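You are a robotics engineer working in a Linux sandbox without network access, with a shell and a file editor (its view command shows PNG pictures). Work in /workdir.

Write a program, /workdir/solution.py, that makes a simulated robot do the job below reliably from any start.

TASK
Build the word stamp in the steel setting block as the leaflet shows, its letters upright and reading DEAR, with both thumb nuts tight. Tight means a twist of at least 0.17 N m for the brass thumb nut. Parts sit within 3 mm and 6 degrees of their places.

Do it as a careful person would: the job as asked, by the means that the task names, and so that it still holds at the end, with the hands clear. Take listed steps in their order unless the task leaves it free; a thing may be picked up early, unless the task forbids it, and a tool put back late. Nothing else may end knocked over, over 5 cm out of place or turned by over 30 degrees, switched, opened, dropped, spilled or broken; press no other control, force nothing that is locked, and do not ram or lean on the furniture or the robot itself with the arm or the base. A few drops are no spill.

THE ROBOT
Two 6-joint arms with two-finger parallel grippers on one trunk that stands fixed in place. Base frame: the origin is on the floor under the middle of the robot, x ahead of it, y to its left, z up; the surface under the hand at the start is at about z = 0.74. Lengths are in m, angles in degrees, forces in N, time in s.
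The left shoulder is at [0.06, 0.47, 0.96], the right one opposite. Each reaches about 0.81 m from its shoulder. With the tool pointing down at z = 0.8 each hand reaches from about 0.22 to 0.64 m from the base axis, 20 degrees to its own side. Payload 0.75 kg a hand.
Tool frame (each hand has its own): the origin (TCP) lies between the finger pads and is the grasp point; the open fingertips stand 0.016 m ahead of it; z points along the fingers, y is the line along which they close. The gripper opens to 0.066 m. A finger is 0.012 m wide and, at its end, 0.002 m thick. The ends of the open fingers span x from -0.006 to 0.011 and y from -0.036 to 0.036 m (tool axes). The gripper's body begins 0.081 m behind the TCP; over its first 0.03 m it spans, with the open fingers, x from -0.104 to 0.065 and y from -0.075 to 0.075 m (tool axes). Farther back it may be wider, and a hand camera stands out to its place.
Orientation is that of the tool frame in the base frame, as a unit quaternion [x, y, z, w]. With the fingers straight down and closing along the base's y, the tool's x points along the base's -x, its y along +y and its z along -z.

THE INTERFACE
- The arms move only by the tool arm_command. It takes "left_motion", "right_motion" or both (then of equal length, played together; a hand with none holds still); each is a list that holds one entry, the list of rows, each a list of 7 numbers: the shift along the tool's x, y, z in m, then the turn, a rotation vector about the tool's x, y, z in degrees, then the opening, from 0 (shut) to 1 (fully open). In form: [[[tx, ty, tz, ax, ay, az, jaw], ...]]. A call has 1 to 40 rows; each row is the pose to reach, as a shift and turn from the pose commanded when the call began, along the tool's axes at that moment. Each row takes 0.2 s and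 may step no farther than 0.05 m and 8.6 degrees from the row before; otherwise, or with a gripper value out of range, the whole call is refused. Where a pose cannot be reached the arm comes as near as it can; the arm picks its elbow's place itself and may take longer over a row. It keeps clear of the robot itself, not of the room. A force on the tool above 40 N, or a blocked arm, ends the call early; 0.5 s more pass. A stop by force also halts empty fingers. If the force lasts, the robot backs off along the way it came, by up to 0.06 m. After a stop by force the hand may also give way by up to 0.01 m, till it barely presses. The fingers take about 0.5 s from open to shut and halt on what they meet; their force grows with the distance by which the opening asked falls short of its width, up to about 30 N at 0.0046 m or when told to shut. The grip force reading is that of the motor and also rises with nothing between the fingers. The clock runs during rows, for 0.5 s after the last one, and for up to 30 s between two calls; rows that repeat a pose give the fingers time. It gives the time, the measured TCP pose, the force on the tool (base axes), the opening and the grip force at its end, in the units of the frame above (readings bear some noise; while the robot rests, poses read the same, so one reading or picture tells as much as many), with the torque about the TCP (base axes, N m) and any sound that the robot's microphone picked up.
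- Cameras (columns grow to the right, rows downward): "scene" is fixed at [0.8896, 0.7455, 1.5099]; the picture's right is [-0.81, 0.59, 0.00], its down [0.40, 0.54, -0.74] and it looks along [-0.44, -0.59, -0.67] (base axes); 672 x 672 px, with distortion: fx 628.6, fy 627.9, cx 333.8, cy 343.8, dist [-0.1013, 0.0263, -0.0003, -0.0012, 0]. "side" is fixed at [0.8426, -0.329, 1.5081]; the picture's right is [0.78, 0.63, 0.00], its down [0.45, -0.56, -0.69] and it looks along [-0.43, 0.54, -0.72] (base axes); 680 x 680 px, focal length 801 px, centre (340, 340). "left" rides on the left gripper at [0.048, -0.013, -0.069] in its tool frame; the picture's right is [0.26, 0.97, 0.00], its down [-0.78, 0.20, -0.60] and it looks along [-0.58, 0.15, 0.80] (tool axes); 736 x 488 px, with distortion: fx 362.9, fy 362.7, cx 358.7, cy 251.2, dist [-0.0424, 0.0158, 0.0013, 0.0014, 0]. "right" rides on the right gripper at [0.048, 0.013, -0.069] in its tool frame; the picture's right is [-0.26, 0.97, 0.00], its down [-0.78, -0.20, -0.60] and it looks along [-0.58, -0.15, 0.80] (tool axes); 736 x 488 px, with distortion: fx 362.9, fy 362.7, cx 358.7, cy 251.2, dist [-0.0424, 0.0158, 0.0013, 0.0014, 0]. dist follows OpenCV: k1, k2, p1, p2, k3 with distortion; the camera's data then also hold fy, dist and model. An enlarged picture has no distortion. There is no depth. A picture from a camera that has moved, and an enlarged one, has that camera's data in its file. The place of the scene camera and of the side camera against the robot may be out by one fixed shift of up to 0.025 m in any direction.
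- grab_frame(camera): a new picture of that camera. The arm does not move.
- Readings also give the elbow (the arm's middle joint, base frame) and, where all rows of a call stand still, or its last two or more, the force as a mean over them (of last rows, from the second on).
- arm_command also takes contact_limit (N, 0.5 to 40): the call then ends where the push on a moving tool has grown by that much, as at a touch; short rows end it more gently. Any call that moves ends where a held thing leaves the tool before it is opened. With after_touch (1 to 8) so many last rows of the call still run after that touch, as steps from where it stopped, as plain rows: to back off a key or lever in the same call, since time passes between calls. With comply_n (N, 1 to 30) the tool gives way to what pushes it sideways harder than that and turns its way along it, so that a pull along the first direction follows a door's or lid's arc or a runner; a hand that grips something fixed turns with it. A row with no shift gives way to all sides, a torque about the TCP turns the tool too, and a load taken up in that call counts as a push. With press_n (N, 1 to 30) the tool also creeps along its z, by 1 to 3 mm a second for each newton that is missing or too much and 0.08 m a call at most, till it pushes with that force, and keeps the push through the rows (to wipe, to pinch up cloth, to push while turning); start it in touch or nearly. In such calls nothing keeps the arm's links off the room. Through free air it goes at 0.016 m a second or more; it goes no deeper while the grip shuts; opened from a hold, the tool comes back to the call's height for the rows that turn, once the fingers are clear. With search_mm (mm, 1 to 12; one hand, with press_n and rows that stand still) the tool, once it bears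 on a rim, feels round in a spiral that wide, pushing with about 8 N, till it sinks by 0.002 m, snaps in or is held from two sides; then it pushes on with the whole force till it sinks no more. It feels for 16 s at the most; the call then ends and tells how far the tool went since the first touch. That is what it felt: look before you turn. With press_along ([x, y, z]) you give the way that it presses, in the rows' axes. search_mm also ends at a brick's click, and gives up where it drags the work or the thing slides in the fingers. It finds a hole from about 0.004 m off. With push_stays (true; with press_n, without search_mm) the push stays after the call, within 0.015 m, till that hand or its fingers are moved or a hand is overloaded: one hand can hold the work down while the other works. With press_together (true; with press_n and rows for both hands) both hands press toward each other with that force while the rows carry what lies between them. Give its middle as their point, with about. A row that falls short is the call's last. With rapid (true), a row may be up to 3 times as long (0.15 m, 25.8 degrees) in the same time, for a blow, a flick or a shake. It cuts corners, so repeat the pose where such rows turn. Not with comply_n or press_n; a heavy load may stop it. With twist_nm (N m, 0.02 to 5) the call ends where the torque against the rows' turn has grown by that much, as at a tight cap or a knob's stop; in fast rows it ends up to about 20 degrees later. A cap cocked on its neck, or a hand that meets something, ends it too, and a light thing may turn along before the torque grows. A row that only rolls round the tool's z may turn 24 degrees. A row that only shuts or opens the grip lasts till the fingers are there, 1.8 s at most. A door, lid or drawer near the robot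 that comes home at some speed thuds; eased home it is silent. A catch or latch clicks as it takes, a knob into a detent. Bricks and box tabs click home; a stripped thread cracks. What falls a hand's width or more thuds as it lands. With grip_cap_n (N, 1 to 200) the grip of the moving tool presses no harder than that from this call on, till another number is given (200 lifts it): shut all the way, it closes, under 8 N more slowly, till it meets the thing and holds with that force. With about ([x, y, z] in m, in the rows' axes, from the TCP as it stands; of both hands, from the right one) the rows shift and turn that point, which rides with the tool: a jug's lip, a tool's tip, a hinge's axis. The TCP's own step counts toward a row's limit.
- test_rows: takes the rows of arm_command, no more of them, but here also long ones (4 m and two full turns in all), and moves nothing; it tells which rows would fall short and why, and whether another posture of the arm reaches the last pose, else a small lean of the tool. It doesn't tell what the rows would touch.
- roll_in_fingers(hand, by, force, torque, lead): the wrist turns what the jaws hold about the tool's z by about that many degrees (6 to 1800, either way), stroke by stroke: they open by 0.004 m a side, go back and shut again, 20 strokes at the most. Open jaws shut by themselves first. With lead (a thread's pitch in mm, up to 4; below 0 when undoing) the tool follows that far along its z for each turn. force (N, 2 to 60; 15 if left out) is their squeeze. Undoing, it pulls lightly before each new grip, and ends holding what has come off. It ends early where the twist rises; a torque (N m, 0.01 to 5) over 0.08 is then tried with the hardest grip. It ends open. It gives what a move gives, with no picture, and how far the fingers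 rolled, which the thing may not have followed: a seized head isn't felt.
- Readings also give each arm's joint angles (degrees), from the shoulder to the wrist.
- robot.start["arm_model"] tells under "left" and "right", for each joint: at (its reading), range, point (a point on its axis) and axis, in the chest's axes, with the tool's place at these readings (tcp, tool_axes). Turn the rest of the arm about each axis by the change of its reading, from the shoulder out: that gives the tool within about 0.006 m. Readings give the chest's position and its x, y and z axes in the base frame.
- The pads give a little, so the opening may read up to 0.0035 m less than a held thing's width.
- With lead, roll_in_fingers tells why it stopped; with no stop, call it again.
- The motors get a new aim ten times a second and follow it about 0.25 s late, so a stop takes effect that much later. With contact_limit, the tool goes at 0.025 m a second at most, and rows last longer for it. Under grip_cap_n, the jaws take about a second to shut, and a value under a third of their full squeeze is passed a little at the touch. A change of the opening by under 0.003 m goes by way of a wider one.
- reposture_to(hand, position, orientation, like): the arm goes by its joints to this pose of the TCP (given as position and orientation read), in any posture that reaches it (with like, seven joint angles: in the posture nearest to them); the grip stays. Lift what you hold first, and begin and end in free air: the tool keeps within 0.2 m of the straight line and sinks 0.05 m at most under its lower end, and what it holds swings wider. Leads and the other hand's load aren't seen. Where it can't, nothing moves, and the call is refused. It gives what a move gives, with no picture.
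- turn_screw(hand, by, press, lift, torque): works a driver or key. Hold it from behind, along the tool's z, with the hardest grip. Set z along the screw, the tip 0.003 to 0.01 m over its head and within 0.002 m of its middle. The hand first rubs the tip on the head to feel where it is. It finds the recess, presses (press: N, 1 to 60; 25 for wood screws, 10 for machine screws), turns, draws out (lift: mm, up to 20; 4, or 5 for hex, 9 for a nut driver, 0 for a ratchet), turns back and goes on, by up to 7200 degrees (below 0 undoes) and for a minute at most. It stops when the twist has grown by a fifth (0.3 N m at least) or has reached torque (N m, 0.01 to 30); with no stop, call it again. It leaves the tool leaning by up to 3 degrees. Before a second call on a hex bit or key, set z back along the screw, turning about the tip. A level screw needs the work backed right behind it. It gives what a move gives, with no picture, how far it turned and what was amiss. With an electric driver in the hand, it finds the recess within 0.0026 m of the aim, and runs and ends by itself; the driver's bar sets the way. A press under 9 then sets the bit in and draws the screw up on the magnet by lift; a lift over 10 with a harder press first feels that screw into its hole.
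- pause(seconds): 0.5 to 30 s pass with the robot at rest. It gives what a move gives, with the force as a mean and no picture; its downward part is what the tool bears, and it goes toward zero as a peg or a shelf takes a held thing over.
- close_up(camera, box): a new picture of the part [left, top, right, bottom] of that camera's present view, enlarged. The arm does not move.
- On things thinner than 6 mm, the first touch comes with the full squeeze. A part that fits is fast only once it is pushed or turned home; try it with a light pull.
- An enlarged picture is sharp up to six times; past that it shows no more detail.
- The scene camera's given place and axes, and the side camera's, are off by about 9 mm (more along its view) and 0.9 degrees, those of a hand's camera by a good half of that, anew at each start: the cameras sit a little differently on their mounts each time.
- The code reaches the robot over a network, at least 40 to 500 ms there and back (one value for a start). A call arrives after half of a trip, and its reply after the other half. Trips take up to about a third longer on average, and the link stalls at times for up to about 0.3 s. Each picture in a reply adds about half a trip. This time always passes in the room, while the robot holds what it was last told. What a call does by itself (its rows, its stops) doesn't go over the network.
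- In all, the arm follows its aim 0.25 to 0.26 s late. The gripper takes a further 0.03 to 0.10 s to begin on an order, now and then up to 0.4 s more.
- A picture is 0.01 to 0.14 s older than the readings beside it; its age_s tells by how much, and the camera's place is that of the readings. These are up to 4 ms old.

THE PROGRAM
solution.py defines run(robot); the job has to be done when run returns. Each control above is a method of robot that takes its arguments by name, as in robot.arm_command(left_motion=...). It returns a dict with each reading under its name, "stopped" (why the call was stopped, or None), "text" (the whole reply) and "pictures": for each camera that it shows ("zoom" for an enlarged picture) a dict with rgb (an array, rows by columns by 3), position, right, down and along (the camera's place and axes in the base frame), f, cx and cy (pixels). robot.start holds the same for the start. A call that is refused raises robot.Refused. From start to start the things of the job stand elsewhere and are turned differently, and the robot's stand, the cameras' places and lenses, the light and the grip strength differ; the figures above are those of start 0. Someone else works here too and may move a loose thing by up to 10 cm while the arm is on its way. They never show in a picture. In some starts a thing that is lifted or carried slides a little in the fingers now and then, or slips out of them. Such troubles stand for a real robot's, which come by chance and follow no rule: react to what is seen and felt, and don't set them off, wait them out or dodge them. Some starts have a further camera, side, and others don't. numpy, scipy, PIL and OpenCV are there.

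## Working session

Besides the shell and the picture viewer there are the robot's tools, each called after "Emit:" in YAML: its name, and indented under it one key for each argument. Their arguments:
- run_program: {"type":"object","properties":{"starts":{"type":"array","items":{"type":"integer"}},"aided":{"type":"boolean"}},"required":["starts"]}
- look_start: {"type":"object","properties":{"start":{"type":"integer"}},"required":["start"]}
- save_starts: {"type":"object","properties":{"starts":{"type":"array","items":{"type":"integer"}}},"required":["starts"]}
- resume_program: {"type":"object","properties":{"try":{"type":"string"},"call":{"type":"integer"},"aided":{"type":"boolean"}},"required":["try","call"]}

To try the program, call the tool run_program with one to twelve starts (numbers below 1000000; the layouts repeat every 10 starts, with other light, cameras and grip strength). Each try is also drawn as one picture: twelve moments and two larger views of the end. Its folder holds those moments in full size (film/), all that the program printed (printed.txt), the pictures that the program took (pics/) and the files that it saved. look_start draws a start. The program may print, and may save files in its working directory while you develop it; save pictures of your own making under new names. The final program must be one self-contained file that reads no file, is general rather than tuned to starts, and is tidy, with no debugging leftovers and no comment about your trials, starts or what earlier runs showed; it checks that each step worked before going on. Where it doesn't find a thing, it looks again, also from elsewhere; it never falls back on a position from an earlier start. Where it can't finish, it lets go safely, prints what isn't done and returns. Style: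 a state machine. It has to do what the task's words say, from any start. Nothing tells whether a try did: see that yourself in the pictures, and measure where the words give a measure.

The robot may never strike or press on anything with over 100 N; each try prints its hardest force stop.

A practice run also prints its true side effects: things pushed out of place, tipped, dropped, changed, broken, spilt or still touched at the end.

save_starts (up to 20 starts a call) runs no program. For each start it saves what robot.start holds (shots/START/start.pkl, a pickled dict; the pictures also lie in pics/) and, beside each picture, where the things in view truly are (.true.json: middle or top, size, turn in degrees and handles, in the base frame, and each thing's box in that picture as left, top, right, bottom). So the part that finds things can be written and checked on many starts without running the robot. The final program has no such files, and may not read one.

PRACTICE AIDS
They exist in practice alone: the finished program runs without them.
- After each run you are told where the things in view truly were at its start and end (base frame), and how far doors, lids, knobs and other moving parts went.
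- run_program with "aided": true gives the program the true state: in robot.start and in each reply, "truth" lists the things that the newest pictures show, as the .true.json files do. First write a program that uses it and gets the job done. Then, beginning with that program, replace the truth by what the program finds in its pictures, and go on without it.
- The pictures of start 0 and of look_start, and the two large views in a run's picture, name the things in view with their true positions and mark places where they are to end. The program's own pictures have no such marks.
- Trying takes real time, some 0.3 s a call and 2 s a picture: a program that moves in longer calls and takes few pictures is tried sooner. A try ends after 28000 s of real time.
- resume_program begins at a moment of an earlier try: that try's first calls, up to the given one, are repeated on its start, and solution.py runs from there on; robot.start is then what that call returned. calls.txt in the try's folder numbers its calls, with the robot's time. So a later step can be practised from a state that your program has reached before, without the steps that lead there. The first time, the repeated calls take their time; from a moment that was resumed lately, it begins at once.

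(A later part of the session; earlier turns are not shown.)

Emit:
run_program:
  starts: [214,215,216,217,218,219,220,221,222,223,224,225]

```text
start 214: the program ran to its end; ended at 1185 s after 592 calls; force stops 0; side effects: none; picture: runs/054_start214/film.png
truly, at the start (base frame, m): steel setting block middle [0.497, 0.081, 0.748], turned -88.0 degrees; letter frame middle [0.393, 0.024, 0.765], turned -94.0 degrees; letter block middle [0.516, -0.073, 0.756], turned 40.0 degrees; letter block middle [0.369, 0.183, 0.756], turned 25.0 degrees; letter block middle [0.292, 0.137, 0.756], turned -59.0 degrees; letter block middle [0.374, 0.137, 0.756], turned 114.0 degrees; red stamp handle middle [0.312, 0.034, 0.768], turned 63.0 degrees; brass thumb nut middle [0.327, -0.171, 0.747], turned 82.0 degrees; brass thumb nut middle [0.459, -0.1, 0.747], turned 84.0 degrees; white end cap middle [0.315, -0.215, 0.75], turned 90.0 degrees; teal cipher disc middle [0.39, -0.205, 0.746], turned 12.0 degrees; yellow cipher disc middle [0.47, -0.205, 0.746], turned 137.0 degrees; steel knurled nut middle [0.312, -0.29, 0.747], turned 90.0 degrees; red cipher disc middle [0.39, -0.285, 0.746], turned -176.0 degrees; used-up tape core middle [0.545, 0.22, 0.749], turned 90.0 degrees; purple cipher disc middle [0.47, -0.285, 0.746], turned -82.0 degrees
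truly, at the end (base frame, m): steel setting block middle [0.469, 0.103, 0.748], turned -88.0 degrees; letter frame middle [0.469, 0.103, 0.775], turned -88.0 degrees; letter block middle [0.468, 0.135, 0.763], turned -88.0 degrees; letter block middle [0.468, 0.114, 0.763], turned -88.0 degrees; letter block middle [0.469, 0.093, 0.763], turned -88.0 degrees; letter block middle [0.47, 0.071, 0.763], turned -88.0 degrees; red stamp handle middle [0.469, 0.103, 0.807], turned 92.0 degrees; brass thumb nut middle [0.47, 0.049, 0.795], turned 95.0 degrees; brass thumb nut middle [0.467, 0.157, 0.795], turned 117.0 degrees; stamp leaflet middle [0.378, 0.504, 0.873], turned -91.0 degrees; steel knurled nut middle [0.312, -0.29, 0.747], turned 90.0 degrees; maple bridge middle [0.33, -0.405, 0.745], turned -87.0 degrees; white end cap middle [0.315, -0.215, 0.75], turned 90.0 degrees; red cipher disc middle [0.39, -0.285, 0.746], turned -176.0 degrees; green iron foot middle [0.435, -0.405, 0.81], turned -90.0 degrees; teal cipher disc middle [0.39, -0.205, 0.746], turned 12.0 degrees
truly, parts that move: ink pad lid turns from 0 (shut) to 178 (open) degrees: 178 at the start, 178 to 178 on the way, 178 at the end
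The frame is put in place.
The letter D is put in place.
The letter E is put in place.
The letter A is put in place.
The letter R is put in place.
The handle is put in place.
The first nut is put in place.
The first nut is run down.
The second nut is put in place.
The twist on the second nut reads 0.26 N m, after 348 loose degrees.
The second nut is made snug.
The twist on the first nut reads 0.27 N m, after 222 loose degrees.
The first nut is tightened.
The twist on the second nut reads 0.41 N m, after 6 loose degrees.
The second nut is tightened.
The twist on the first nut reads 0.27 N m, after 0 loose degrees.
The first nut is tightened.

start 215: the program ran to its end; ended at 1062 s after 541 calls; force stops 0; side effects: none; picture: runs/054_start215/film.png
truly, at the start (base frame, m): steel setting block middle [0.463, 0.152, 0.748], turned -91.0 degrees; letter frame middle [0.363, 0.138, 0.765], turned -86.0 degrees; letter block middle [0.407, -0.083, 0.756], turned 69.0 degrees; letter block middle [0.296, 0.093, 0.756], turned 25.0 degrees; letter block middle [0.427, 0.283, 0.756], turned 115.0 degrees; letter block middle [0.39, 0.24, 0.756], turned 1.0 degrees; red stamp handle middle [0.302, -0.036, 0.768], turned -97.0 degrees; brass thumb nut middle [0.461, 0.028, 0.747], turned -142.0 degrees; brass thumb nut middle [0.367, -0.006, 0.747], turned -155.0 degrees; white end cap middle [0.315, -0.165, 0.75], turned 90.0 degrees; teal cipher disc middle [0.39, -0.155, 0.746], turned 12.0 degrees; yellow cipher disc middle [0.47, -0.155, 0.746], turned 137.0 degrees; steel knurled nut middle [0.312, -0.24, 0.747], turned 90.0 degrees; red cipher disc middle [0.39, -0.235, 0.746], turned -176.0 degrees; purple cipher disc middle [0.47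, -0.235, 0.746], turned -82.0 degrees; used-up tape core middle [0.545, 0.27, 0.749], turned 90.0 degrees
truly, at the end (base frame, m): steel setting block middle [0.463, 0.151, 0.748], turned -91.0 degrees; letter frame middle [0.463, 0.151, 0.775], turned -92.0 degrees; letter block middle [0.464, 0.183, 0.763], turned -91.0 degrees; letter block middle [0.463, 0.162, 0.763], turned -92.0 degrees; letter block middle [0.463, 0.141, 0.763], turned -91.0 degrees; letter block middle [0.462, 0.119, 0.763], turned -92.0 degrees; red stamp handle middle [0.463, 0.151, 0.807], turned -92.0 degrees; brass thumb nut middle [0.462, 0.097, 0.796], turned -47.0 degrees; brass thumb nut middle [0.465, 0.205, 0.795], turned 97.0 degrees; maple bridge middle [0.33, -0.355, 0.745], turned -87.0 degrees; steel knurled nut middle [0.312, -0.24, 0.747], turned 90.0 degrees; stamp leaflet middle [0.381, 0.551, 0.873], turned -92.0 degrees; green iron foot middle [0.435, -0.355, 0.81], turned -90.0 degrees; red cipher disc middle [0.39, -0.235, 0.746], turned -176.0 degrees; brass post middle [0.472, -0.491, 0.799], turned 90.0 degrees; white end cap middle [0.315, -0.165, 0.75], turned 90.0 degrees
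truly, parts that move: ink pad lid turns from 0 (shut) to 178 (open) degrees: 178 at the start, 178 to 178 on the way, 178 at the end
The frame is put in place.
The letter D is put in place.
The letter E is put in place.
The letter A is put in place.
The letter R is put in place.
The handle is put in place.
The first nut is put in place.
The first nut is run down.
The second nut is put in place.
The twist on the second nut reads 0.19 N m, after 300 loose degrees.
The second nut is made snug.
The twist on the first nut reads 0.27 N m, after 42 loose degrees.
The first nut is tightened.
The twist on the second nut reads 0.29 N m, after 0 loose degrees.
The second nut is tightened.
The twist on the first nut reads 0.30 N m, after 0 loose degrees.
The first nut is tightened.

start 216: the program ran to its end; ended at 1123 s after 572 calls; force stops 0; side effects: none; picture: runs/054_start216/film.png
truly, at the start (base frame, m): steel setting block middle [0.474, 0.08, 0.748], turned -65.0 degrees; letter frame middle [0.367, 0.163, 0.765], turned -89.0 degrees; letter block middle [0.318, -0.09, 0.756], turned 80.0 degrees; letter block middle [0.312, 0.153, 0.756], turned -144.0 degrees; letter block middle [0.311, 0.249, 0.756], turned -99.0 degrees; letter block middle [0.501, 0.249, 0.756], turned -115.0 degrees; red stamp handle middle [0.292, 0.038, 0.768], turned -107.0 degrees; brass thumb nut middle [0.368, -0.029, 0.747], turned 172.0 degrees; brass thumb nut middle [0.318, -0.164, 0.747], turned -78.0 degrees; used-up tape core middle [0.545, 0.22, 0.749], turned 90.0 degrees; white end cap middle [0.315, -0.215, 0.75], turned 90.0 degrees; teal cipher disc middle [0.39, -0.205, 0.746], turned 12.0 degrees; yellow cipher disc middle [0.47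, -0.205, 0.746], turned 137.0 degrees; ink pad lid middle [0.571, 0.31, 0.743], turned to 178.0 degrees (shut 0.0, open 178.0); tape roll middle [0.621, 0.06, 0.783], turned 160.0 degrees; steel knurled nut middle [0.312, -0.29, 0.747], turned 90.0 degrees
truly, at the end (base frame, m): steel setting block middle [0.446, 0.105, 0.748], turned -66.0 degrees; letter frame middle [0.446, 0.105, 0.775], turned -66.0 degrees; letter block middle [0.433, 0.135, 0.763], turned -66.0 degrees; letter block middle [0.441, 0.115, 0.763], turned -66.0 degrees; letter block middle [0.45, 0.095, 0.763], turned -66.0 degrees; letter block middle [0.459, 0.076, 0.763], turned -66.0 degrees; red stamp handle middle [0.445, 0.105, 0.807], turned -66.0 degrees; brass thumb nut middle [0.468, 0.056, 0.795], turned -128.0 degrees; brass thumb nut middle [0.424, 0.154, 0.795], turned 108.0 degrees; steel knurled nut middle [0.312, -0.29, 0.747], turned 90.0 degrees; stamp leaflet middle [0.387, 0.502, 0.873], turned -90.0 degrees; maple bridge middle [0.33, -0.405, 0.745], turned -87.0 degrees; white end cap middle [0.315, -0.215, 0.75], turned 90.0 degrees; red cipher disc middle [0.39, -0.285, 0.746], turned -176.0 degrees; green iron foot middle [0.435, -0.405, 0.81], turned -90.0 degrees; teal cipher disc middle [0.39, -0.205, 0.746], turned 12.0 degrees
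truly, parts that move: ink pad lid turns from 0 (shut) to 178 (open) degrees: 178 at the start, 178 to 178 on the way, 178 at the end
The frame is put in place.
The letter D is put in place.
The letter E is put in place.
The letter A is put in place.
The letter R is put in place.
The handle is put in place.
The first nut is put in place.
The first nut is run down.
The second nut is put in place.
The twist on the second nut reads 0.19 N m, after 282 loose degrees.
The second nut is made snug.
The twist on the first nut reads 0.28 N m, after 342 loose degrees.
The first nut is tightened.
The twist on the second nut reads 0.27 N m, after 0 loose degrees.
The second nut is tightened.
The twist on the first nut reads 0.31 N m, after 12 loose degrees.
The first nut is tightened.

start 217: the program ran to its end; ended at 1180 s after 560 calls; force stops 0; side effects: none; picture: runs/054_start217/film.png
truly, at the start (base frame, m): steel setting block middle [0.484, 0.0, 0.748], turned 73.0 degrees; letter frame middle [0.376, -0.012, 0.765], turned -85.0 degrees; letter block middle [0.367, -0.132, 0.756], turned 178.0 degrees; letter block middle [0.457, 0.168, 0.756], turned -2.0 degrees; letter block middle [0.357, 0.22, 0.756], turned 70.0 degrees; letter block middle [0.32, 0.022, 0.756], turned -90.0 degrees; red stamp handle middle [0.298, 0.153, 0.768], turned 98.0 degrees; brass thumb nut middle [0.374, 0.097, 0.747], turned -16.0 degrees; brass thumb nut middle [0.293, -0.093, 0.747], turned 112.0 degrees; white end cap middle [0.315, -0.215, 0.75], turned 90.0 degrees; teal cipher disc middle [0.39, -0.205, 0.746], turned 12.0 degrees; yellow cipher disc middle [0.47, -0.205, 0.746], turned 137.0 degrees; steel knurled nut middle [0.312, -0.29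, 0.747], turned 90.0 degrees; red cipher disc middle [0.39, -0.285, 0.746], turned -176.0 degrees; stamp leaflet middle [0.378, 0.492, 0.873], turned -93.0 degrees; used-up tape core middle [0.545, 0.22, 0.749], turned 90.0 degrees
truly, at the end (base frame, m): steel setting block middle [0.456, 0.016, 0.748], turned 74.0 degrees; letter frame middle [0.457, 0.017, 0.775], turned -106.0 degrees; letter block middle [0.465, 0.048, 0.763], turned -106.0 degrees; letter block middle [0.459, 0.027, 0.763], turned -106.0 degrees; letter block middle [0.453, 0.006, 0.763], turned -106.0 degrees; letter block middle [0.448, -0.015, 0.763], turned -106.0 degrees; red stamp handle middle [0.457, 0.017, 0.807], turned -106.0 degrees; brass thumb nut middle [0.471, 0.068, 0.795], turned -20.0 degrees; brass thumb nut middle [0.442, -0.035, 0.795], turned -154.0 degrees; stamp leaflet middle [0.378, 0.492, 0.873], turned -93.0 degrees; steel knurled nut middle [0.312, -0.29, 0.747], turned 90.0 degrees; maple bridge middle [0.33, -0.405, 0.745], turned -87.0 degrees; white end cap middle [0.315, -0.215, 0.75], turned 90.0 degrees; red cipher disc middle [0.39, -0.285, 0.746], turned -176.0 degrees; green iron foot middle [0.435, -0.405, 0.81], turned -90.0 degrees; teal cipher disc middle [0.39, -0.205, 0.746], turned 12.0 degrees
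truly, parts that move: ink pad lid turns from 0 (shut) to 178 (open) degrees: 178 at the start, 178 to 178 on the way, 178 at the end
The frame is put in place.
The letter D is put in place.
The letter E is put in place.
The letter A is put in place.
The letter R is put in place.
The handle is put in place.
The first nut is put in place.
The first nut is run down.
The second nut is put in place.
The twist on the second nut reads 0.16 N m, after 366 loose degrees.
The second nut is made snug.
The twist on the first nut reads 0.29 N m, after 234 loose degrees.
The first nut is tightened.
The twist on the second nut reads 0.31 N m, after 6 loose degrees.
The second nut is tightened.
The twist on the first nut reads 0.29 N m, after 0 loose degrees.
The first nut is tightened.

start 218: the program ran to its end; ended at 1351 s after 610 calls; force stops 0; side effects: none; picture: runs/054_start218/film.png
truly, at the start (base frame, m): steel setting block middle [0.426, 0.14, 0.748], turned -123.0 degrees; letter frame middle [0.292, -0.003, 0.765], turned -77.0 degrees; letter block middle [0.395, 0.329, 0.756], turned 22.0 degrees; letter block middle [0.503, 0.303, 0.756], turned -89.0 degrees; letter block middle [0.32, 0.335, 0.756], turned -1.0 degrees; letter block middle [0.418, 0.258, 0.756], turned 48.0 degrees; red stamp handle middle [0.299, 0.215, 0.768], turned -84.0 degrees; brass thumb nut middle [0.412, 0.015, 0.747], turned -77.0 degrees; brass thumb nut middle [0.517, -0.003, 0.747], turned 36.0 degrees; stamp leaflet middle [0.367, 0.595, 0.873], turned -91.0 degrees; white end cap middle [0.315, -0.115, 0.75], turned 90.0 degrees; teal cipher disc middle [0.39, -0.105, 0.746], turned 12.0 degrees; steel knurled nut middle [0.312, -0.19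, 0.747], turned 90.0 degrees; yellow cipher disc middle [0.47, -0.105, 0.746], turned 137.0 degrees; red cipher disc middle [0.39, -0.185, 0.746], turned -176.0 degrees; glue stick cap middle [0.535, 0.69, 0.822], turned 100.0 degrees
truly, at the end (base frame, m): steel setting block middle [0.426, 0.14, 0.748], turned -123.0 degrees; letter frame middle [0.426, 0.139, 0.775], turned -123.0 degrees; letter block middle [0.444, 0.167, 0.763], turned -123.0 degrees; letter block middle [0.432, 0.149, 0.763], turned -123.0 degrees; letter block middle [0.42, 0.131, 0.763], turned -123.0 degrees; letter block middle [0.409, 0.112, 0.763], turned -123.0 degrees; red stamp handle middle [0.426, 0.139, 0.807], turned -123.0 degrees; brass thumb nut middle [0.456, 0.185, 0.795], turned -112.0 degrees; brass thumb nut middle [0.397, 0.094, 0.795], turned 124.0 degrees; maple bridge middle [0.33, -0.305, 0.745], turned -87.0 degrees; brass post middle [0.472, -0.441, 0.799], turned 90.0 degrees; steel knurled nut middle [0.312, -0.19, 0.747], turned 90.0 degrees; green iron foot middle [0.435, -0.305, 0.81], turned -90.0 degrees; white cipher disc middle [0.39, -0.455, 0.746], turned -129.0 degrees; brass post middle [0.472, -0.489, 0.799], turned 90.0 degrees; stamp leaflet middle [0.367, 0.595, 0.873], turned -91.0 degrees
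truly, parts that move: ink pad lid turns from 0 (shut) to 178 (open) degrees: 178 at the start, 178 to 178 on the way, 178 at the end
The frame is put in place.
The letter D is put in place.
The letter E is put in place.
The letter A is put in place.
The letter R is put in place.
The handle is put in place.
pick: the first nut is not where it was
The first nut is put in place.
The first nut is run down.
The second nut is put in place.
The twist on the second nut reads 0.20 N m, after 282 loose degrees.
The second nut is made snug.
The twist on the first nut reads 0.28 N m, after 300 loose degrees.
The first nut is tightened.
The twist on the second nut reads 0.33 N m, after 12 loose degrees.
The second nut is tightened.
The twist on the first nut reads 0.28 N m, after 0 loose degrees.
The first nut is tightened.

start 219: the program ran to its end; ended at 1141 s after 581 calls; force stops 0; side effects: none; picture: runs/054_start219/film.png
truly, at the start (base frame, m): steel setting block middle [0.455, 0.17, 0.748], turned -90.0 degrees; letter frame middle [0.369, 0.102, 0.765], turned -89.0 degrees; letter block middle [0.516, 0.213, 0.756], turned -138.0 degrees; letter block middle [0.376, 0.332, 0.756], turned 151.0 degrees; letter block middle [0.418, 0.02, 0.756], turned -170.0 degrees; letter block middle [0.491, 0.293, 0.756], turned 28.0 degrees; red stamp handle middle [0.307, 0.214, 0.768], turned -98.0 degrees; brass thumb nut middle [0.383, -0.03, 0.747], turned 19.0 degrees; brass thumb nut middle [0.489, 0.012, 0.747], turned -103.0 degrees; white end cap middle [0.315, -0.115, 0.75], turned 90.0 degrees; teal cipher disc middle [0.39, -0.105, 0.746], turned 12.0 degrees; steel knurled nut middle [0.312, -0.19, 0.747], turned 90.0 degrees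; red cipher disc middle [0.39, -0.185, 0.746], turned -176.0 degrees; yellow cipher disc middle [0.47, -0.105, 0.746], turned 137.0 degrees; used-up tape core middle [0.545, 0.32, 0.749], turned 90.0 degrees; stamp leaflet middle [0.367, 0.587, 0.873], turned -94.0 degrees
truly, at the end (base frame, m): steel setting block middle [0.455, 0.17, 0.748], turned -90.0 degrees; letter frame middle [0.455, 0.17, 0.775], turned -91.0 degrees; letter block middle [0.455, 0.203, 0.763], turned -91.0 degrees; letter block middle [0.455, 0.181, 0.763], turned -90.0 degrees; letter block middle [0.454, 0.16, 0.763], turned -90.0 degrees; letter block middle [0.454, 0.138, 0.763], turned -91.0 degrees; red stamp handle middle [0.454, 0.17, 0.807], turned -91.0 degrees; brass thumb nut middle [0.455, 0.224, 0.795], turned -125.0 degrees; brass thumb nut middle [0.454, 0.116, 0.795], turned 110.0 degrees; maple bridge middle [0.33, -0.305, 0.745], turned -87.0 degrees; brass post middle [0.472, -0.441, 0.799], turned 90.0 degrees; green iron foot middle [0.435, -0.305, 0.81], turned -90.0 degrees; steel knurled nut middle [0.312, -0.19, 0.747], turned 90.0 degrees; white cipher disc middle [0.39, -0.455, 0.746], turned -129.0 degrees; brass post middle [0.472, -0.489, 0.799], turned 90.0 degrees; stamp leaflet middle [0.367, 0.587, 0.873], turned -94.0 degrees
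truly, parts that move: ink pad lid turns from 0 (shut) to 178 (open) degrees: 178 at the start, 178 to 178 on the way, 178 at the end
The frame is put in place.
The letter D is put in place.
The letter E is put in place.
The letter A is put in place.
The letter R is put in place.
The handle is put in place.
The first nut is put in place.
The first nut is run down.
The second nut is put in place.
The twist on the second nut reads 0.20 N m, after 282 loose degrees.
The second nut is made snug.
The twist on the first nut reads 0.31 N m, after 312 loose degrees.
The first nut is tightened.
The twist on the second nut reads 0.29 N m, after 0 loose degrees.
The second nut is tightened.
The twist on the first nut reads 0.29 N m, after 0 loose degrees.
The first nut is tightened.

start 220: the program ran to its end; ended at 1221 s after 644 calls; force stops 0; side effects: none; picture: runs/054_start220/film.png
truly, at the start (base frame, m): steel setting block middle [0.481, 0.105, 0.748], turned -102.0 degrees; letter frame middle [0.368, 0.1, 0.765], turned 87.0 degrees; letter block middle [0.478, 0.227, 0.756], turned -171.0 degrees; letter block middle [0.331, -0.166, 0.756], turned -86.0 degrees; letter block middle [0.314, 0.216, 0.756], turned 6.0 degrees; letter block middle [0.297, -0.02, 0.756], turned -150.0 degrees; red stamp handle middle [0.493, -0.062, 0.768], turned 17.0 degrees; brass thumb nut middle [0.442, -0.136, 0.747], turned -88.0 degrees; brass thumb nut middle [0.289, 0.085, 0.747], turned -176.0 degrees; stamp leaflet middle [0.39, 0.479, 0.873], turned -90.0 degrees; used-up tape core middle [0.545, 0.22, 0.749], turned 90.0 degrees; ink pad lid middle [0.571, 0.31, 0.743], turned to 178.0 degrees (shut 0.0, open 178.0); paste tub middle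 [0.58, 0.43, 0.755], turned 90.0 degrees; white end cap middle [0.315, -0.215, 0.75], turned 90.0 degrees; glue stick cap middle [0.535, 0.59, 0.822], turned 100.0 degrees; teal cipher disc middle [0.39, -0.205, 0.746], turned 12.0 degrees
truly, at the end (base frame, m): steel setting block middle [0.473, 0.112, 0.748], turned -102.0 degrees; letter frame middle [0.473, 0.113, 0.775], turned 78.0 degrees; letter block middle [0.48, 0.144, 0.763], turned -102.0 degrees; letter block middle [0.475, 0.123, 0.763], turned -103.0 degrees; letter block middle [0.47, 0.102, 0.763], turned -102.0 degrees; letter block middle [0.466, 0.081, 0.763], turned -102.0 degrees; red stamp handle middle [0.473, 0.112, 0.807], turned 78.0 degrees; brass thumb nut middle [0.484, 0.165, 0.795], turned -125.0 degrees; brass thumb nut middle [0.461, 0.06, 0.795], turned 5.0 degrees; stamp leaflet middle [0.39, 0.479, 0.873], turned -90.0 degrees; steel knurled nut middle [0.312, -0.29, 0.747], turned 90.0 degrees; maple bridge middle [0.33, -0.405, 0.745], turned -87.0 degrees; white end cap middle [0.315, -0.215, 0.75], turned 90.0 degrees; red cipher disc middle [0.39, -0.285, 0.746], turned -176.0 degrees; green iron foot middle [0.435, -0.405, 0.81], turned -90.0 degrees; teal cipher disc middle [0.39, -0.205, 0.746], turned 12.0 degrees
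truly, parts that move: ink pad lid turns from 0 (shut) to 178 (open) degrees: 178 at the start, 178 to 178 on the way, 178 at the end
The frame is put in place.
The letter D is put in place.
The letter E is put in place.
The letter A is put in place.
The letter R is put in place.
The handle is put in place.
The first nut is put in place.
The first nut is run down.
The second nut is put in place.
The twist on the second nut reads 0.20 N m, after 396 loose degrees.
The second nut is made snug.
The twist on the first nut reads 0.32 N m, after 210 loose degrees.
The first nut is tightened.
The twist on the second nut reads 0.36 N m, after 6 loose degrees.
The second nut is tightened.
The twist on the first nut reads 0.35 N m, after 0 loose degrees.
The first nut is tightened.

start 221: the program ran to its end; ended at 1167 s after 590 calls; force stops 0; side effects: none; picture: runs/054_start221/film.png
truly, at the start (base frame, m): steel setting block middle [0.456, 0.107, 0.748], turned -94.0 degrees; letter frame middle [0.28, -0.066, 0.765], turned -71.0 degrees; letter block middle [0.45, -0.036, 0.756], turned 113.0 degrees; letter block middle [0.439, 0.238, 0.756], turned -27.0 degrees; letter block middle [0.49, 0.248, 0.756], turned -174.0 degrees; letter block middle [0.44, 0.286, 0.756], turned -19.0 degrees; red stamp handle middle [0.308, 0.11, 0.768], turned -100.0 degrees; brass thumb nut middle [0.319, 0.267, 0.747], turned -33.0 degrees; brass thumb nut middle [0.372, 0.214, 0.747], turned -50.0 degrees; stamp leaflet middle [0.378, 0.535, 0.873], turned -88.0 degrees; teal cipher disc middle [0.39, -0.155, 0.746], turned 12.0 degrees; white end cap middle [0.315, -0.165, 0.75], turned 90.0 degrees; yellow cipher disc middle [0.47, -0.155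, 0.746], turned 137.0 degrees; ink pad lid middle [0.571, 0.36, 0.743], turned to 178.0 degrees (shut 0.0, open 178.0); used-up tape core middle [0.545, 0.27, 0.749], turned 90.0 degrees; red cipher disc middle [0.39, -0.235, 0.746], turned -176.0 degrees
truly, at the end (base frame, m): steel setting block middle [0.455, 0.107, 0.748], turned -94.0 degrees; letter frame middle [0.456, 0.107, 0.775], turned -95.0 degrees; letter block middle [0.458, 0.139, 0.763], turned -94.0 degrees; letter block middle [0.456, 0.118, 0.763], turned -95.0 degrees; letter block middle [0.455, 0.096, 0.763], turned -95.0 degrees; letter block middle [0.453, 0.075, 0.763], turned -95.0 degrees; red stamp handle middle [0.455, 0.107, 0.807], turned -95.0 degrees; brass thumb nut middle [0.46, 0.161, 0.795], turned 132.0 degrees; brass thumb nut middle [0.451, 0.053, 0.795], turned -120.0 degrees; maple bridge middle [0.33, -0.355, 0.745], turned -87.0 degrees; steel knurled nut middle [0.312, -0.24, 0.747], turned 90.0 degrees; stamp leaflet middle [0.378, 0.535, 0.873], turned -88.0 degrees; green iron foot middle [0.435, -0.355, 0.81], turned -90.0 degrees; red cipher disc middle [0.39, -0.235, 0.746], turned -176.0 degrees; brass post middle [0.472, -0.491, 0.799], turned 90.0 degrees; white end cap middle [0.315, -0.165, 0.75], turned 90.0 degrees
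truly, parts that move: ink pad lid turns from 0 (shut) to 178 (open) degrees: 178 at the start, 178 to 178 on the way, 178 at the end
The frame is put in place.
The letter D is put in place.
The letter E is put in place.
The letter A is put in place.
The letter R is put in place.
The handle is put in place.
The first nut is put in place.
The first nut is run down.
set_down: the left arm was stopped: stopped in row 10 (left hand): the held thing left the tool; the commanded pose is now the measured one
The second nut is put in place.
The twist on the second nut reads 0.19 N m, after 240 loose degrees.
The second nut is made snug.
The twist on the first nut reads 0.32 N m, after 330 loose degrees.
The first nut is tightened.
The twist on the second nut reads 0.37 N m, after 6 loose degrees.
The second nut is tightened.
The twist on the first nut reads 0.31 N m, after 6 loose degrees.
The first nut is tightened.

start 222: the program ran to its end; ended at 1293 s after 614 calls; force stops 0; side effects: none; picture: runs/054_start222/film.png
truly, at the start (base frame, m): steel setting block middle [0.479, 0.066, 0.748], turned -94.0 degrees; letter frame middle [0.399, 0.099, 0.765], turned -82.0 degrees; letter block middle [0.457, -0.047, 0.756], turned -80.0 degrees; letter block middle [0.48, 0.241, 0.756], turned 49.0 degrees; letter block middle [0.394, 0.221, 0.756], turned 143.0 degrees; letter block middle [0.457, 0.192, 0.756], turned 176.0 degrees; red stamp handle middle [0.315, 0.123, 0.768], turned -101.0 degrees; brass thumb nut middle [0.394, -0.058, 0.747], turned -11.0 degrees; brass thumb nut middle [0.388, -0.124, 0.747], turned -10.0 degrees; used-up tape core middle [0.545, 0.22, 0.749], turned 90.0 degrees; teal cipher disc middle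 [0.39, -0.205, 0.746], turned 12.0 degrees; white end cap middle [0.315, -0.215, 0.75], turned 90.0 degrees; stamp leaflet middle [0.367, 0.493, 0.873], turned -88.0 degrees; ink pad lid middle [0.571, 0.31, 0.743], turned to 178.0 degrees (shut 0.0, open 178.0); yellow cipher disc middle [0.47, -0.205, 0.746], turned 137.0 degrees; pencil middle [0.621, -0.04, 0.827], turned 91.0 degrees
truly, at the end (base frame, m): steel setting block middle [0.449, 0.09, 0.748], turned -94.0 degrees; letter frame middle [0.449, 0.091, 0.775], turned -95.0 degrees; letter block middle [0.452, 0.123, 0.763], turned -95.0 degrees; letter block middle [0.45, 0.101, 0.763], turned -95.0 degrees; letter block middle [0.448, 0.08, 0.763], turned -94.0 degrees; letter block middle [0.447, 0.058, 0.763], turned -95.0 degrees; red stamp handle middle [0.449, 0.091, 0.807], turned -95.0 degrees; brass thumb nut middle [0.445, 0.037, 0.795], turned 5.0 degrees; brass thumb nut middle [0.454, 0.144, 0.795], turned 160.0 degrees; stamp leaflet middle [0.367, 0.493, 0.873], turned -88.0 degrees; steel knurled nut middle [0.312, -0.29, 0.747], turned 90.0 degrees; maple bridge middle [0.33, -0.405, 0.745], turned -87.0 degrees; white end cap middle [0.315, -0.215, 0.75], turned 90.0 degrees; red cipher disc middle [0.39, -0.285, 0.746], turned -176.0 degrees; green iron foot middle [0.435, -0.405, 0.81], turned -90.0 degrees; teal cipher disc middle [0.39, -0.205, 0.746], turned 12.0 degrees
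truly, parts that move: ink pad lid turns from 0 (shut) to 178 (open) degrees: 178 at the start, 178 to 178 on the way, 178 at the end
The frame is put in place.
The letter D is put in place.
The letter E is put in place.
The letter A is put in place.
The letter R is put in place.
The handle is put in place.
pick: the first nut is not where it was
The first nut is put in place.
The first nut is run down.
The second nut is put in place.
The twist on the second nut reads 0.17 N m, after 246 loose degrees.
The second nut is made snug.
The twist on the first nut reads 0.32 N m, after 342 loose degrees.
The first nut is tightened.
The twist on the second nut reads 0.28 N m, after 0 loose degrees.
The second nut is tightened.
The twist on the first nut reads 0.28 N m, after 0 loose degrees.
The first nut is tightened.

start 223: the program ran to its end; ended at 1716 s after 968 calls; force stops 0; side effects: none; picture: runs/054_start223/film.png
truly, at the start (base frame, m): steel setting block middle [0.485, 0.053, 0.748], turned -107.0 degrees; letter frame middle [0.391, 0.09, 0.765], turned -86.0 degrees; letter block middle [0.406, -0.097, 0.756], turned 71.0 degrees; letter block middle [0.438, 0.228, 0.756], turned -71.0 degrees; letter block middle [0.301, 0.188, 0.756], turned -160.0 degrees; letter block middle [0.491, 0.183, 0.756], turned 107.0 degrees; red stamp handle middle [0.309, 0.091, 0.768], turned 79.0 degrees; brass thumb nut middle [0.356, -0.07, 0.747], turned 106.0 degrees; brass thumb nut middle [0.351, -0.132, 0.747], turned 167.0 degrees; white end cap middle [0.315, -0.215, 0.75], turned 90.0 degrees; teal cipher disc middle [0.39, -0.205, 0.746], turned 12.0 degrees; used-up tape core middle [0.545, 0.22, 0.749], turned 90.0 degrees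; yellow cipher disc middle [0.47, -0.205, 0.746], turned 137.0 degrees; steel knurled nut middle [0.312, -0.29, 0.747], turned 90.0 degrees; red cipher disc middle [0.39, -0.285, 0.746], turned -176.0 degrees; purple cipher disc middle [0.47, -0.285, 0.746], turned -82.0 degrees
truly, at the end (base frame, m): steel setting block middle [0.462, 0.026, 0.748], turned -107.0 degrees; letter frame middle [0.463, 0.026, 0.775], turned -107.0 degrees; letter block middle [0.472, 0.057, 0.763], turned -107.0 degrees; letter block middle [0.466, 0.036, 0.763], turned -107.0 degrees; letter block middle [0.46, 0.016, 0.763], turned -107.0 degrees; letter block middle [0.453, -0.005, 0.763], turned -107.0 degrees; red stamp handle middle [0.462, 0.026, 0.807], turned 73.0 degrees; brass thumb nut middle [0.447, -0.026, 0.795], turned -111.0 degrees; brass thumb nut middle [0.478, 0.078, 0.795], turned 119.0 degrees; steel knurled nut middle [0.312, -0.29, 0.747], turned 90.0 degrees; stamp leaflet middle [0.387, 0.502, 0.873], turned -90.0 degrees; maple bridge middle [0.33, -0.405, 0.745], turned -87.0 degrees; white end cap middle [0.315, -0.215, 0.75], turned 90.0 degrees; red cipher disc middle [0.39, -0.285, 0.746], turned -176.0 degrees; green iron foot middle [0.435, -0.405, 0.81], turned -90.0 degrees; teal cipher disc middle [0.39, -0.205, 0.746], turned 12.0 degrees
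truly, parts that move: ink pad lid turns from 0 (shut) to 178 (open) degrees: 178 at the start, 178 to 178 on the way, 178 at the end
The frame is put in place.
The letter D is put in place.
The letter E is put in place.
The letter A is put in place.
The letter R is put in place.
The handle did not go in.
The handle is put in place.
The first nut is put in place.
The first nut is run down.
insert: the left arm was stopped: stopped in row 28 (left hand): the held thing left the tool; the commanded pose is now the measured one
The second nut is put in place.
The twist on the second nut reads 0.16 N m, after 246 loose degrees.
The second nut is made snug.
The twist on the first nut reads 0.31 N m, after 318 loose degrees.
The first nut is tightened.
The twist on the second nut reads 0.28 N m, after 0 loose degrees.
The second nut is tightened.
The twist on the first nut reads 0.31 N m, after 6 loose degrees.
The first nut is tightened.

start 224: the program ran to its end; ended at 1196 s after 594 calls; force stops 0; side effects: none; picture: runs/054_start224/film.png
truly, at the start (base frame, m): steel setting block middle [0.497, 0.081, 0.748], turned -88.0 degrees; letter frame middle [0.393, 0.024, 0.765], turned -94.0 degrees; letter block middle [0.516, -0.073, 0.756], turned 40.0 degrees; letter block middle [0.369, 0.183, 0.756], turned 25.0 degrees; letter block middle [0.292, 0.137, 0.756], turned -59.0 degrees; letter block middle [0.374, 0.137, 0.756], turned 114.0 degrees; red stamp handle middle [0.312, 0.034, 0.768], turned 63.0 degrees; brass thumb nut middle [0.327, -0.171, 0.747], turned 82.0 degrees; brass thumb nut middle [0.459, -0.1, 0.747], turned 84.0 degrees; used-up tape core middle [0.545, 0.22, 0.749], turned 90.0 degrees; white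 end cap middle [0.315, -0.215, 0.75], turned 90.0 degrees; teal cipher disc middle [0.39, -0.205, 0.746], turned 12.0 degrees; ink pad lid middle [0.571, 0.31, 0.743], turned to 178.0 degrees (shut 0.0, open 178.0); stamp leaflet middle [0.378, 0.504, 0.873], turned -91.0 degrees; yellow cipher disc middle [0.47, -0.205, 0.746], turned 137.0 degrees; steel knurled nut middle [0.312, -0.29, 0.747], turned 90.0 degrees
truly, at the end (base frame, m): steel setting block middle [0.468, 0.104, 0.748], turned -88.0 degrees; letter frame middle [0.467, 0.104, 0.775], turned -89.0 degrees; letter block middle [0.467, 0.137, 0.763], turned -88.0 degrees; letter block middle [0.467, 0.115, 0.763], turned -89.0 degrees; letter block middle [0.468, 0.094, 0.763], turned -89.0 degrees; letter block middle [0.468, 0.072, 0.763], turned -89.0 degrees; red stamp handle middle [0.468, 0.104, 0.807], turned 91.0 degrees; brass thumb nut middle [0.469, 0.05, 0.795], turned 104.0 degrees; brass thumb nut middle [0.466, 0.158, 0.795], turned 102.0 degrees; stamp leaflet middle [0.378, 0.504, 0.873], turned -91.0 degrees; steel knurled nut middle [0.312, -0.29, 0.747], turned 90.0 degrees; maple bridge middle [0.33, -0.405, 0.745], turned -87.0 degrees; white end cap middle [0.315, -0.215, 0.75], turned 90.0 degrees; red cipher disc middle [0.39, -0.285, 0.746], turned -176.0 degrees; green iron foot middle [0.435, -0.405, 0.81], turned -90.0 degrees; teal cipher disc middle [0.39, -0.205, 0.746], turned 12.0 degrees
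truly, parts that move: ink pad lid turns from 0 (shut) to 178 (open) degrees: 178 at the start, 178 to 178 on the way, 178 at the end
The frame is put in place.
The letter D is put in place.
The letter E is put in place.
The letter A is put in place.
The letter R is put in place.
The handle is put in place.
pick: the first nut is not where it was
The first nut is put in place.
The first nut is run down.
The second nut is put in place.
The twist on the second nut reads 0.15 N m, after 156 loose degrees.
The second nut is made snug.
The twist on the first nut reads 0.29 N m, after 210 loose degrees.
The first nut is tightened.
The twist on the second nut reads 0.36 N m, after 0 loose degrees.
The second nut is tightened.
The twist on the first nut reads 0.27 N m, after 0 loose degrees.
The first nut is tightened.

start 225: the program ran to its end; ended at 1213 s after 599 calls; force stops 0; side effects: none; picture: runs/054_start225/film.png
truly, at the start (base frame, m): steel setting block middle [0.463, 0.152, 0.748], turned -91.0 degrees; letter frame middle [0.363, 0.139, 0.765], turned -86.0 degrees; letter block middle [0.407, -0.082, 0.756], turned 69.0 degrees; letter block middle [0.296, 0.094, 0.756], turned 25.0 degrees; letter block middle [0.427, 0.283, 0.756], turned 115.0 degrees; letter block middle [0.39, 0.241, 0.756], turned 1.0 degrees; red stamp handle middle [0.302, -0.036, 0.768], turned -97.0 degrees; brass thumb nut middle [0.461, 0.028, 0.747], turned -142.0 degrees; brass thumb nut middle [0.367, -0.006, 0.747], turned -155.0 degrees; white end cap middle [0.315, -0.165, 0.75], turned 90.0 degrees; teal cipher disc middle [0.39, -0.155, 0.746], turned 12.0 degrees; yellow cipher disc middle [0.47, -0.155, 0.746], turned 137.0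 degrees; steel knurled nut middle [0.312, -0.24, 0.747], turned 90.0 degrees; red cipher disc middle [0.39, -0.235, 0.746], turned -176.0 degrees; purple cipher disc middle [0.47, -0.235, 0.746], turned -82.0 degrees; pencil middle [0.621, 0.011, 0.827], turned 91.0 degrees
truly, at the end (base frame, m): steel setting block middle [0.463, 0.152, 0.748], turned -91.0 degrees; letter frame middle [0.463, 0.151, 0.775], turned -92.0 degrees; letter block middle [0.464, 0.184, 0.763], turned -92.0 degrees; letter block middle [0.463, 0.162, 0.763], turned -92.0 degrees; letter block middle [0.462, 0.141, 0.763], turned -92.0 degrees; letter block middle [0.461, 0.119, 0.763], turned -91.0 degrees; red stamp handle middle [0.463, 0.152, 0.807], turned 88.0 degrees; brass thumb nut middle [0.464, 0.205, 0.795], turned 36.0 degrees; brass thumb nut middle [0.461, 0.097, 0.795], turned 48.0 degrees; maple bridge middle [0.33, -0.355, 0.745], turned -87.0 degrees; steel knurled nut middle [0.312, -0.24, 0.747], turned 90.0 degrees; stamp leaflet middle [0.381, 0.551, 0.873], turned -92.0 degrees; green iron foot middle [0.435, -0.355, 0.81], turned -90.0 degrees; red cipher disc middle [0.39, -0.235, 0.746], turned -176.0 degrees; brass post middle [0.472, -0.491, 0.799], turned 90.0 degrees; white end cap middle [0.315, -0.165, 0.75], turned 90.0 degrees
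truly, parts that move: ink pad lid turns from 0 (shut) to 178 (open) degrees: 178 at the start, 178 to 178 on the way, 178 at the end
insert: the left arm was stopped: stopped in row 9 (left hand): the held thing left the tool; the commanded pose is now the measured one
The frame is put in place.
The letter D is put in place.
The letter E is put in place.
The letter A is put in place.
The letter R is put in place.
insert: the left arm was stopped: stopped in row 23 (left hand): the held thing left the tool; the commanded pose is now the measured one
The handle is put in place.
The first nut is put in place.
The first nut is run down.
The second nut is put in place.
The twist on the second nut reads 0.24 N m, after 282 loose degrees.
The second nut is made snug.
The twist on the first nut reads 0.29 N m, after 324 loose degrees.
The first nut is tightened.
The twist on the second nut reads 0.28 N m, after 0 loose degrees.
The second nut is tightened.
The twist on the first nut reads 0.30 N m, after 6 loose degrees.
The first nut is tightened.
```

```bash
cd /workdir; cat tools/word.py; python tools/word.py view/054 054_start214:0.469,0.103 054_start215:0.463,0.151 054_start216:0.446,0.105 054_start217:0.457,0.017 054_start218:0.426,0.139 054_start219:0.455,0.17 054_start220:0.473,0.113 054_start221:0.456,0.107 054_start222:0.449,0.091 054_start223:0.463,0.026 054_start224:0.467,0.104 054_start225:0.463,0.151; ls view/054*; cmp solution.py solution_054.py && echo same
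```

```text
"""word.py out run:x,y ... : the picture of each run that shows the four set letters best (laid flat, as read from the robot), and its last picture"""
import sys,glob,json,cv2,numpy as np
sys.path.insert(0,'/workdir/tools'); from mont import mont
def flat(f,at,z,half=(0.05,0.09),px=0.0005):
    d=json.load(open(f[:-3]+'json')); im=cv2.imread(f)
    xs=at[0]+half[0]-np.arange(0,2*half[0],px); ys=at[1]+half[1]-np.arange(0,2*half[1],px)
    Y,X=np.meshgrid(ys,xs); P=np.dstack([X,Y,np.full(X.shape,z)])-d['position']
    c=P@np.array([d['right'],d['down'],d['along']]).T
    x,y=c[...,0]/np.maximum(c[...,2],1e-3),c[...,1]/np.maximum(c[...,2],1e-3); r2=np.minimum(x*x+y*y,2.5); k=d.get('dist',[0]*5); g=1+r2*(k[0]+r2*k[1])
    return cv2.remap(im,np.float32(x*g*d['f']+d['cx']),np.float32(y*g*d['f']+d['cy']),cv2.INTER_LINEAR)
ims=[];last=[]
for a in sys.argv[2:]:
    run,at=a.split(':'); at=[float(v) for v in at.split(',')]
    fs=sorted(glob.glob(f'/workdir/runs/{run}/pics/*_left.png')+glob.glob(f'/workdir/runs/{run}/pics/*_right.png'),key=lambda f:int(f.split('/')[-1].split('_')[0]))
    fl=[flat(f,at,0.778) for f in fs]
    def red(i): b,g,r=np.moveaxis(i[70:130,130:230].astype(float)+5,-1,0); return ((r>1.6*g)&(g-b<0.15*(r-b))).mean()
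    def score(i):
        i=i[50:150,80:280].astype(np.float32); g=i.mean(2); w=(i.min(2)>0.7*i.max(2))&(g>110)
        ink=cv2.morphologyEx(g,cv2.MORPH_BLACKHAT,np.ones((9,9)))>50
        return (ink&(cv2.blur(np.float32(w),(15,15))>0.35)).sum()
    k=int(np.argmax([score(i) for i in fl]))
    im=fl[k].copy(); cv2.putText(im,run[-3:]+' '+fs[k].split('/')[-1][:3],(4,16),0,0.55,(0,255,0),2); ims.append(im)
    im=cv2.imread(fs[-1]); cv2.putText(im,run[-3:],(8,36),0,1.2,(0,255,0),3); last.append(im)
mont(ims,4,sys.argv[1]+'_word.png'); mont(last,3,sys.argv[1]+'_last.png',0.65)
view/054_last.png
view/054_word.png
same
```

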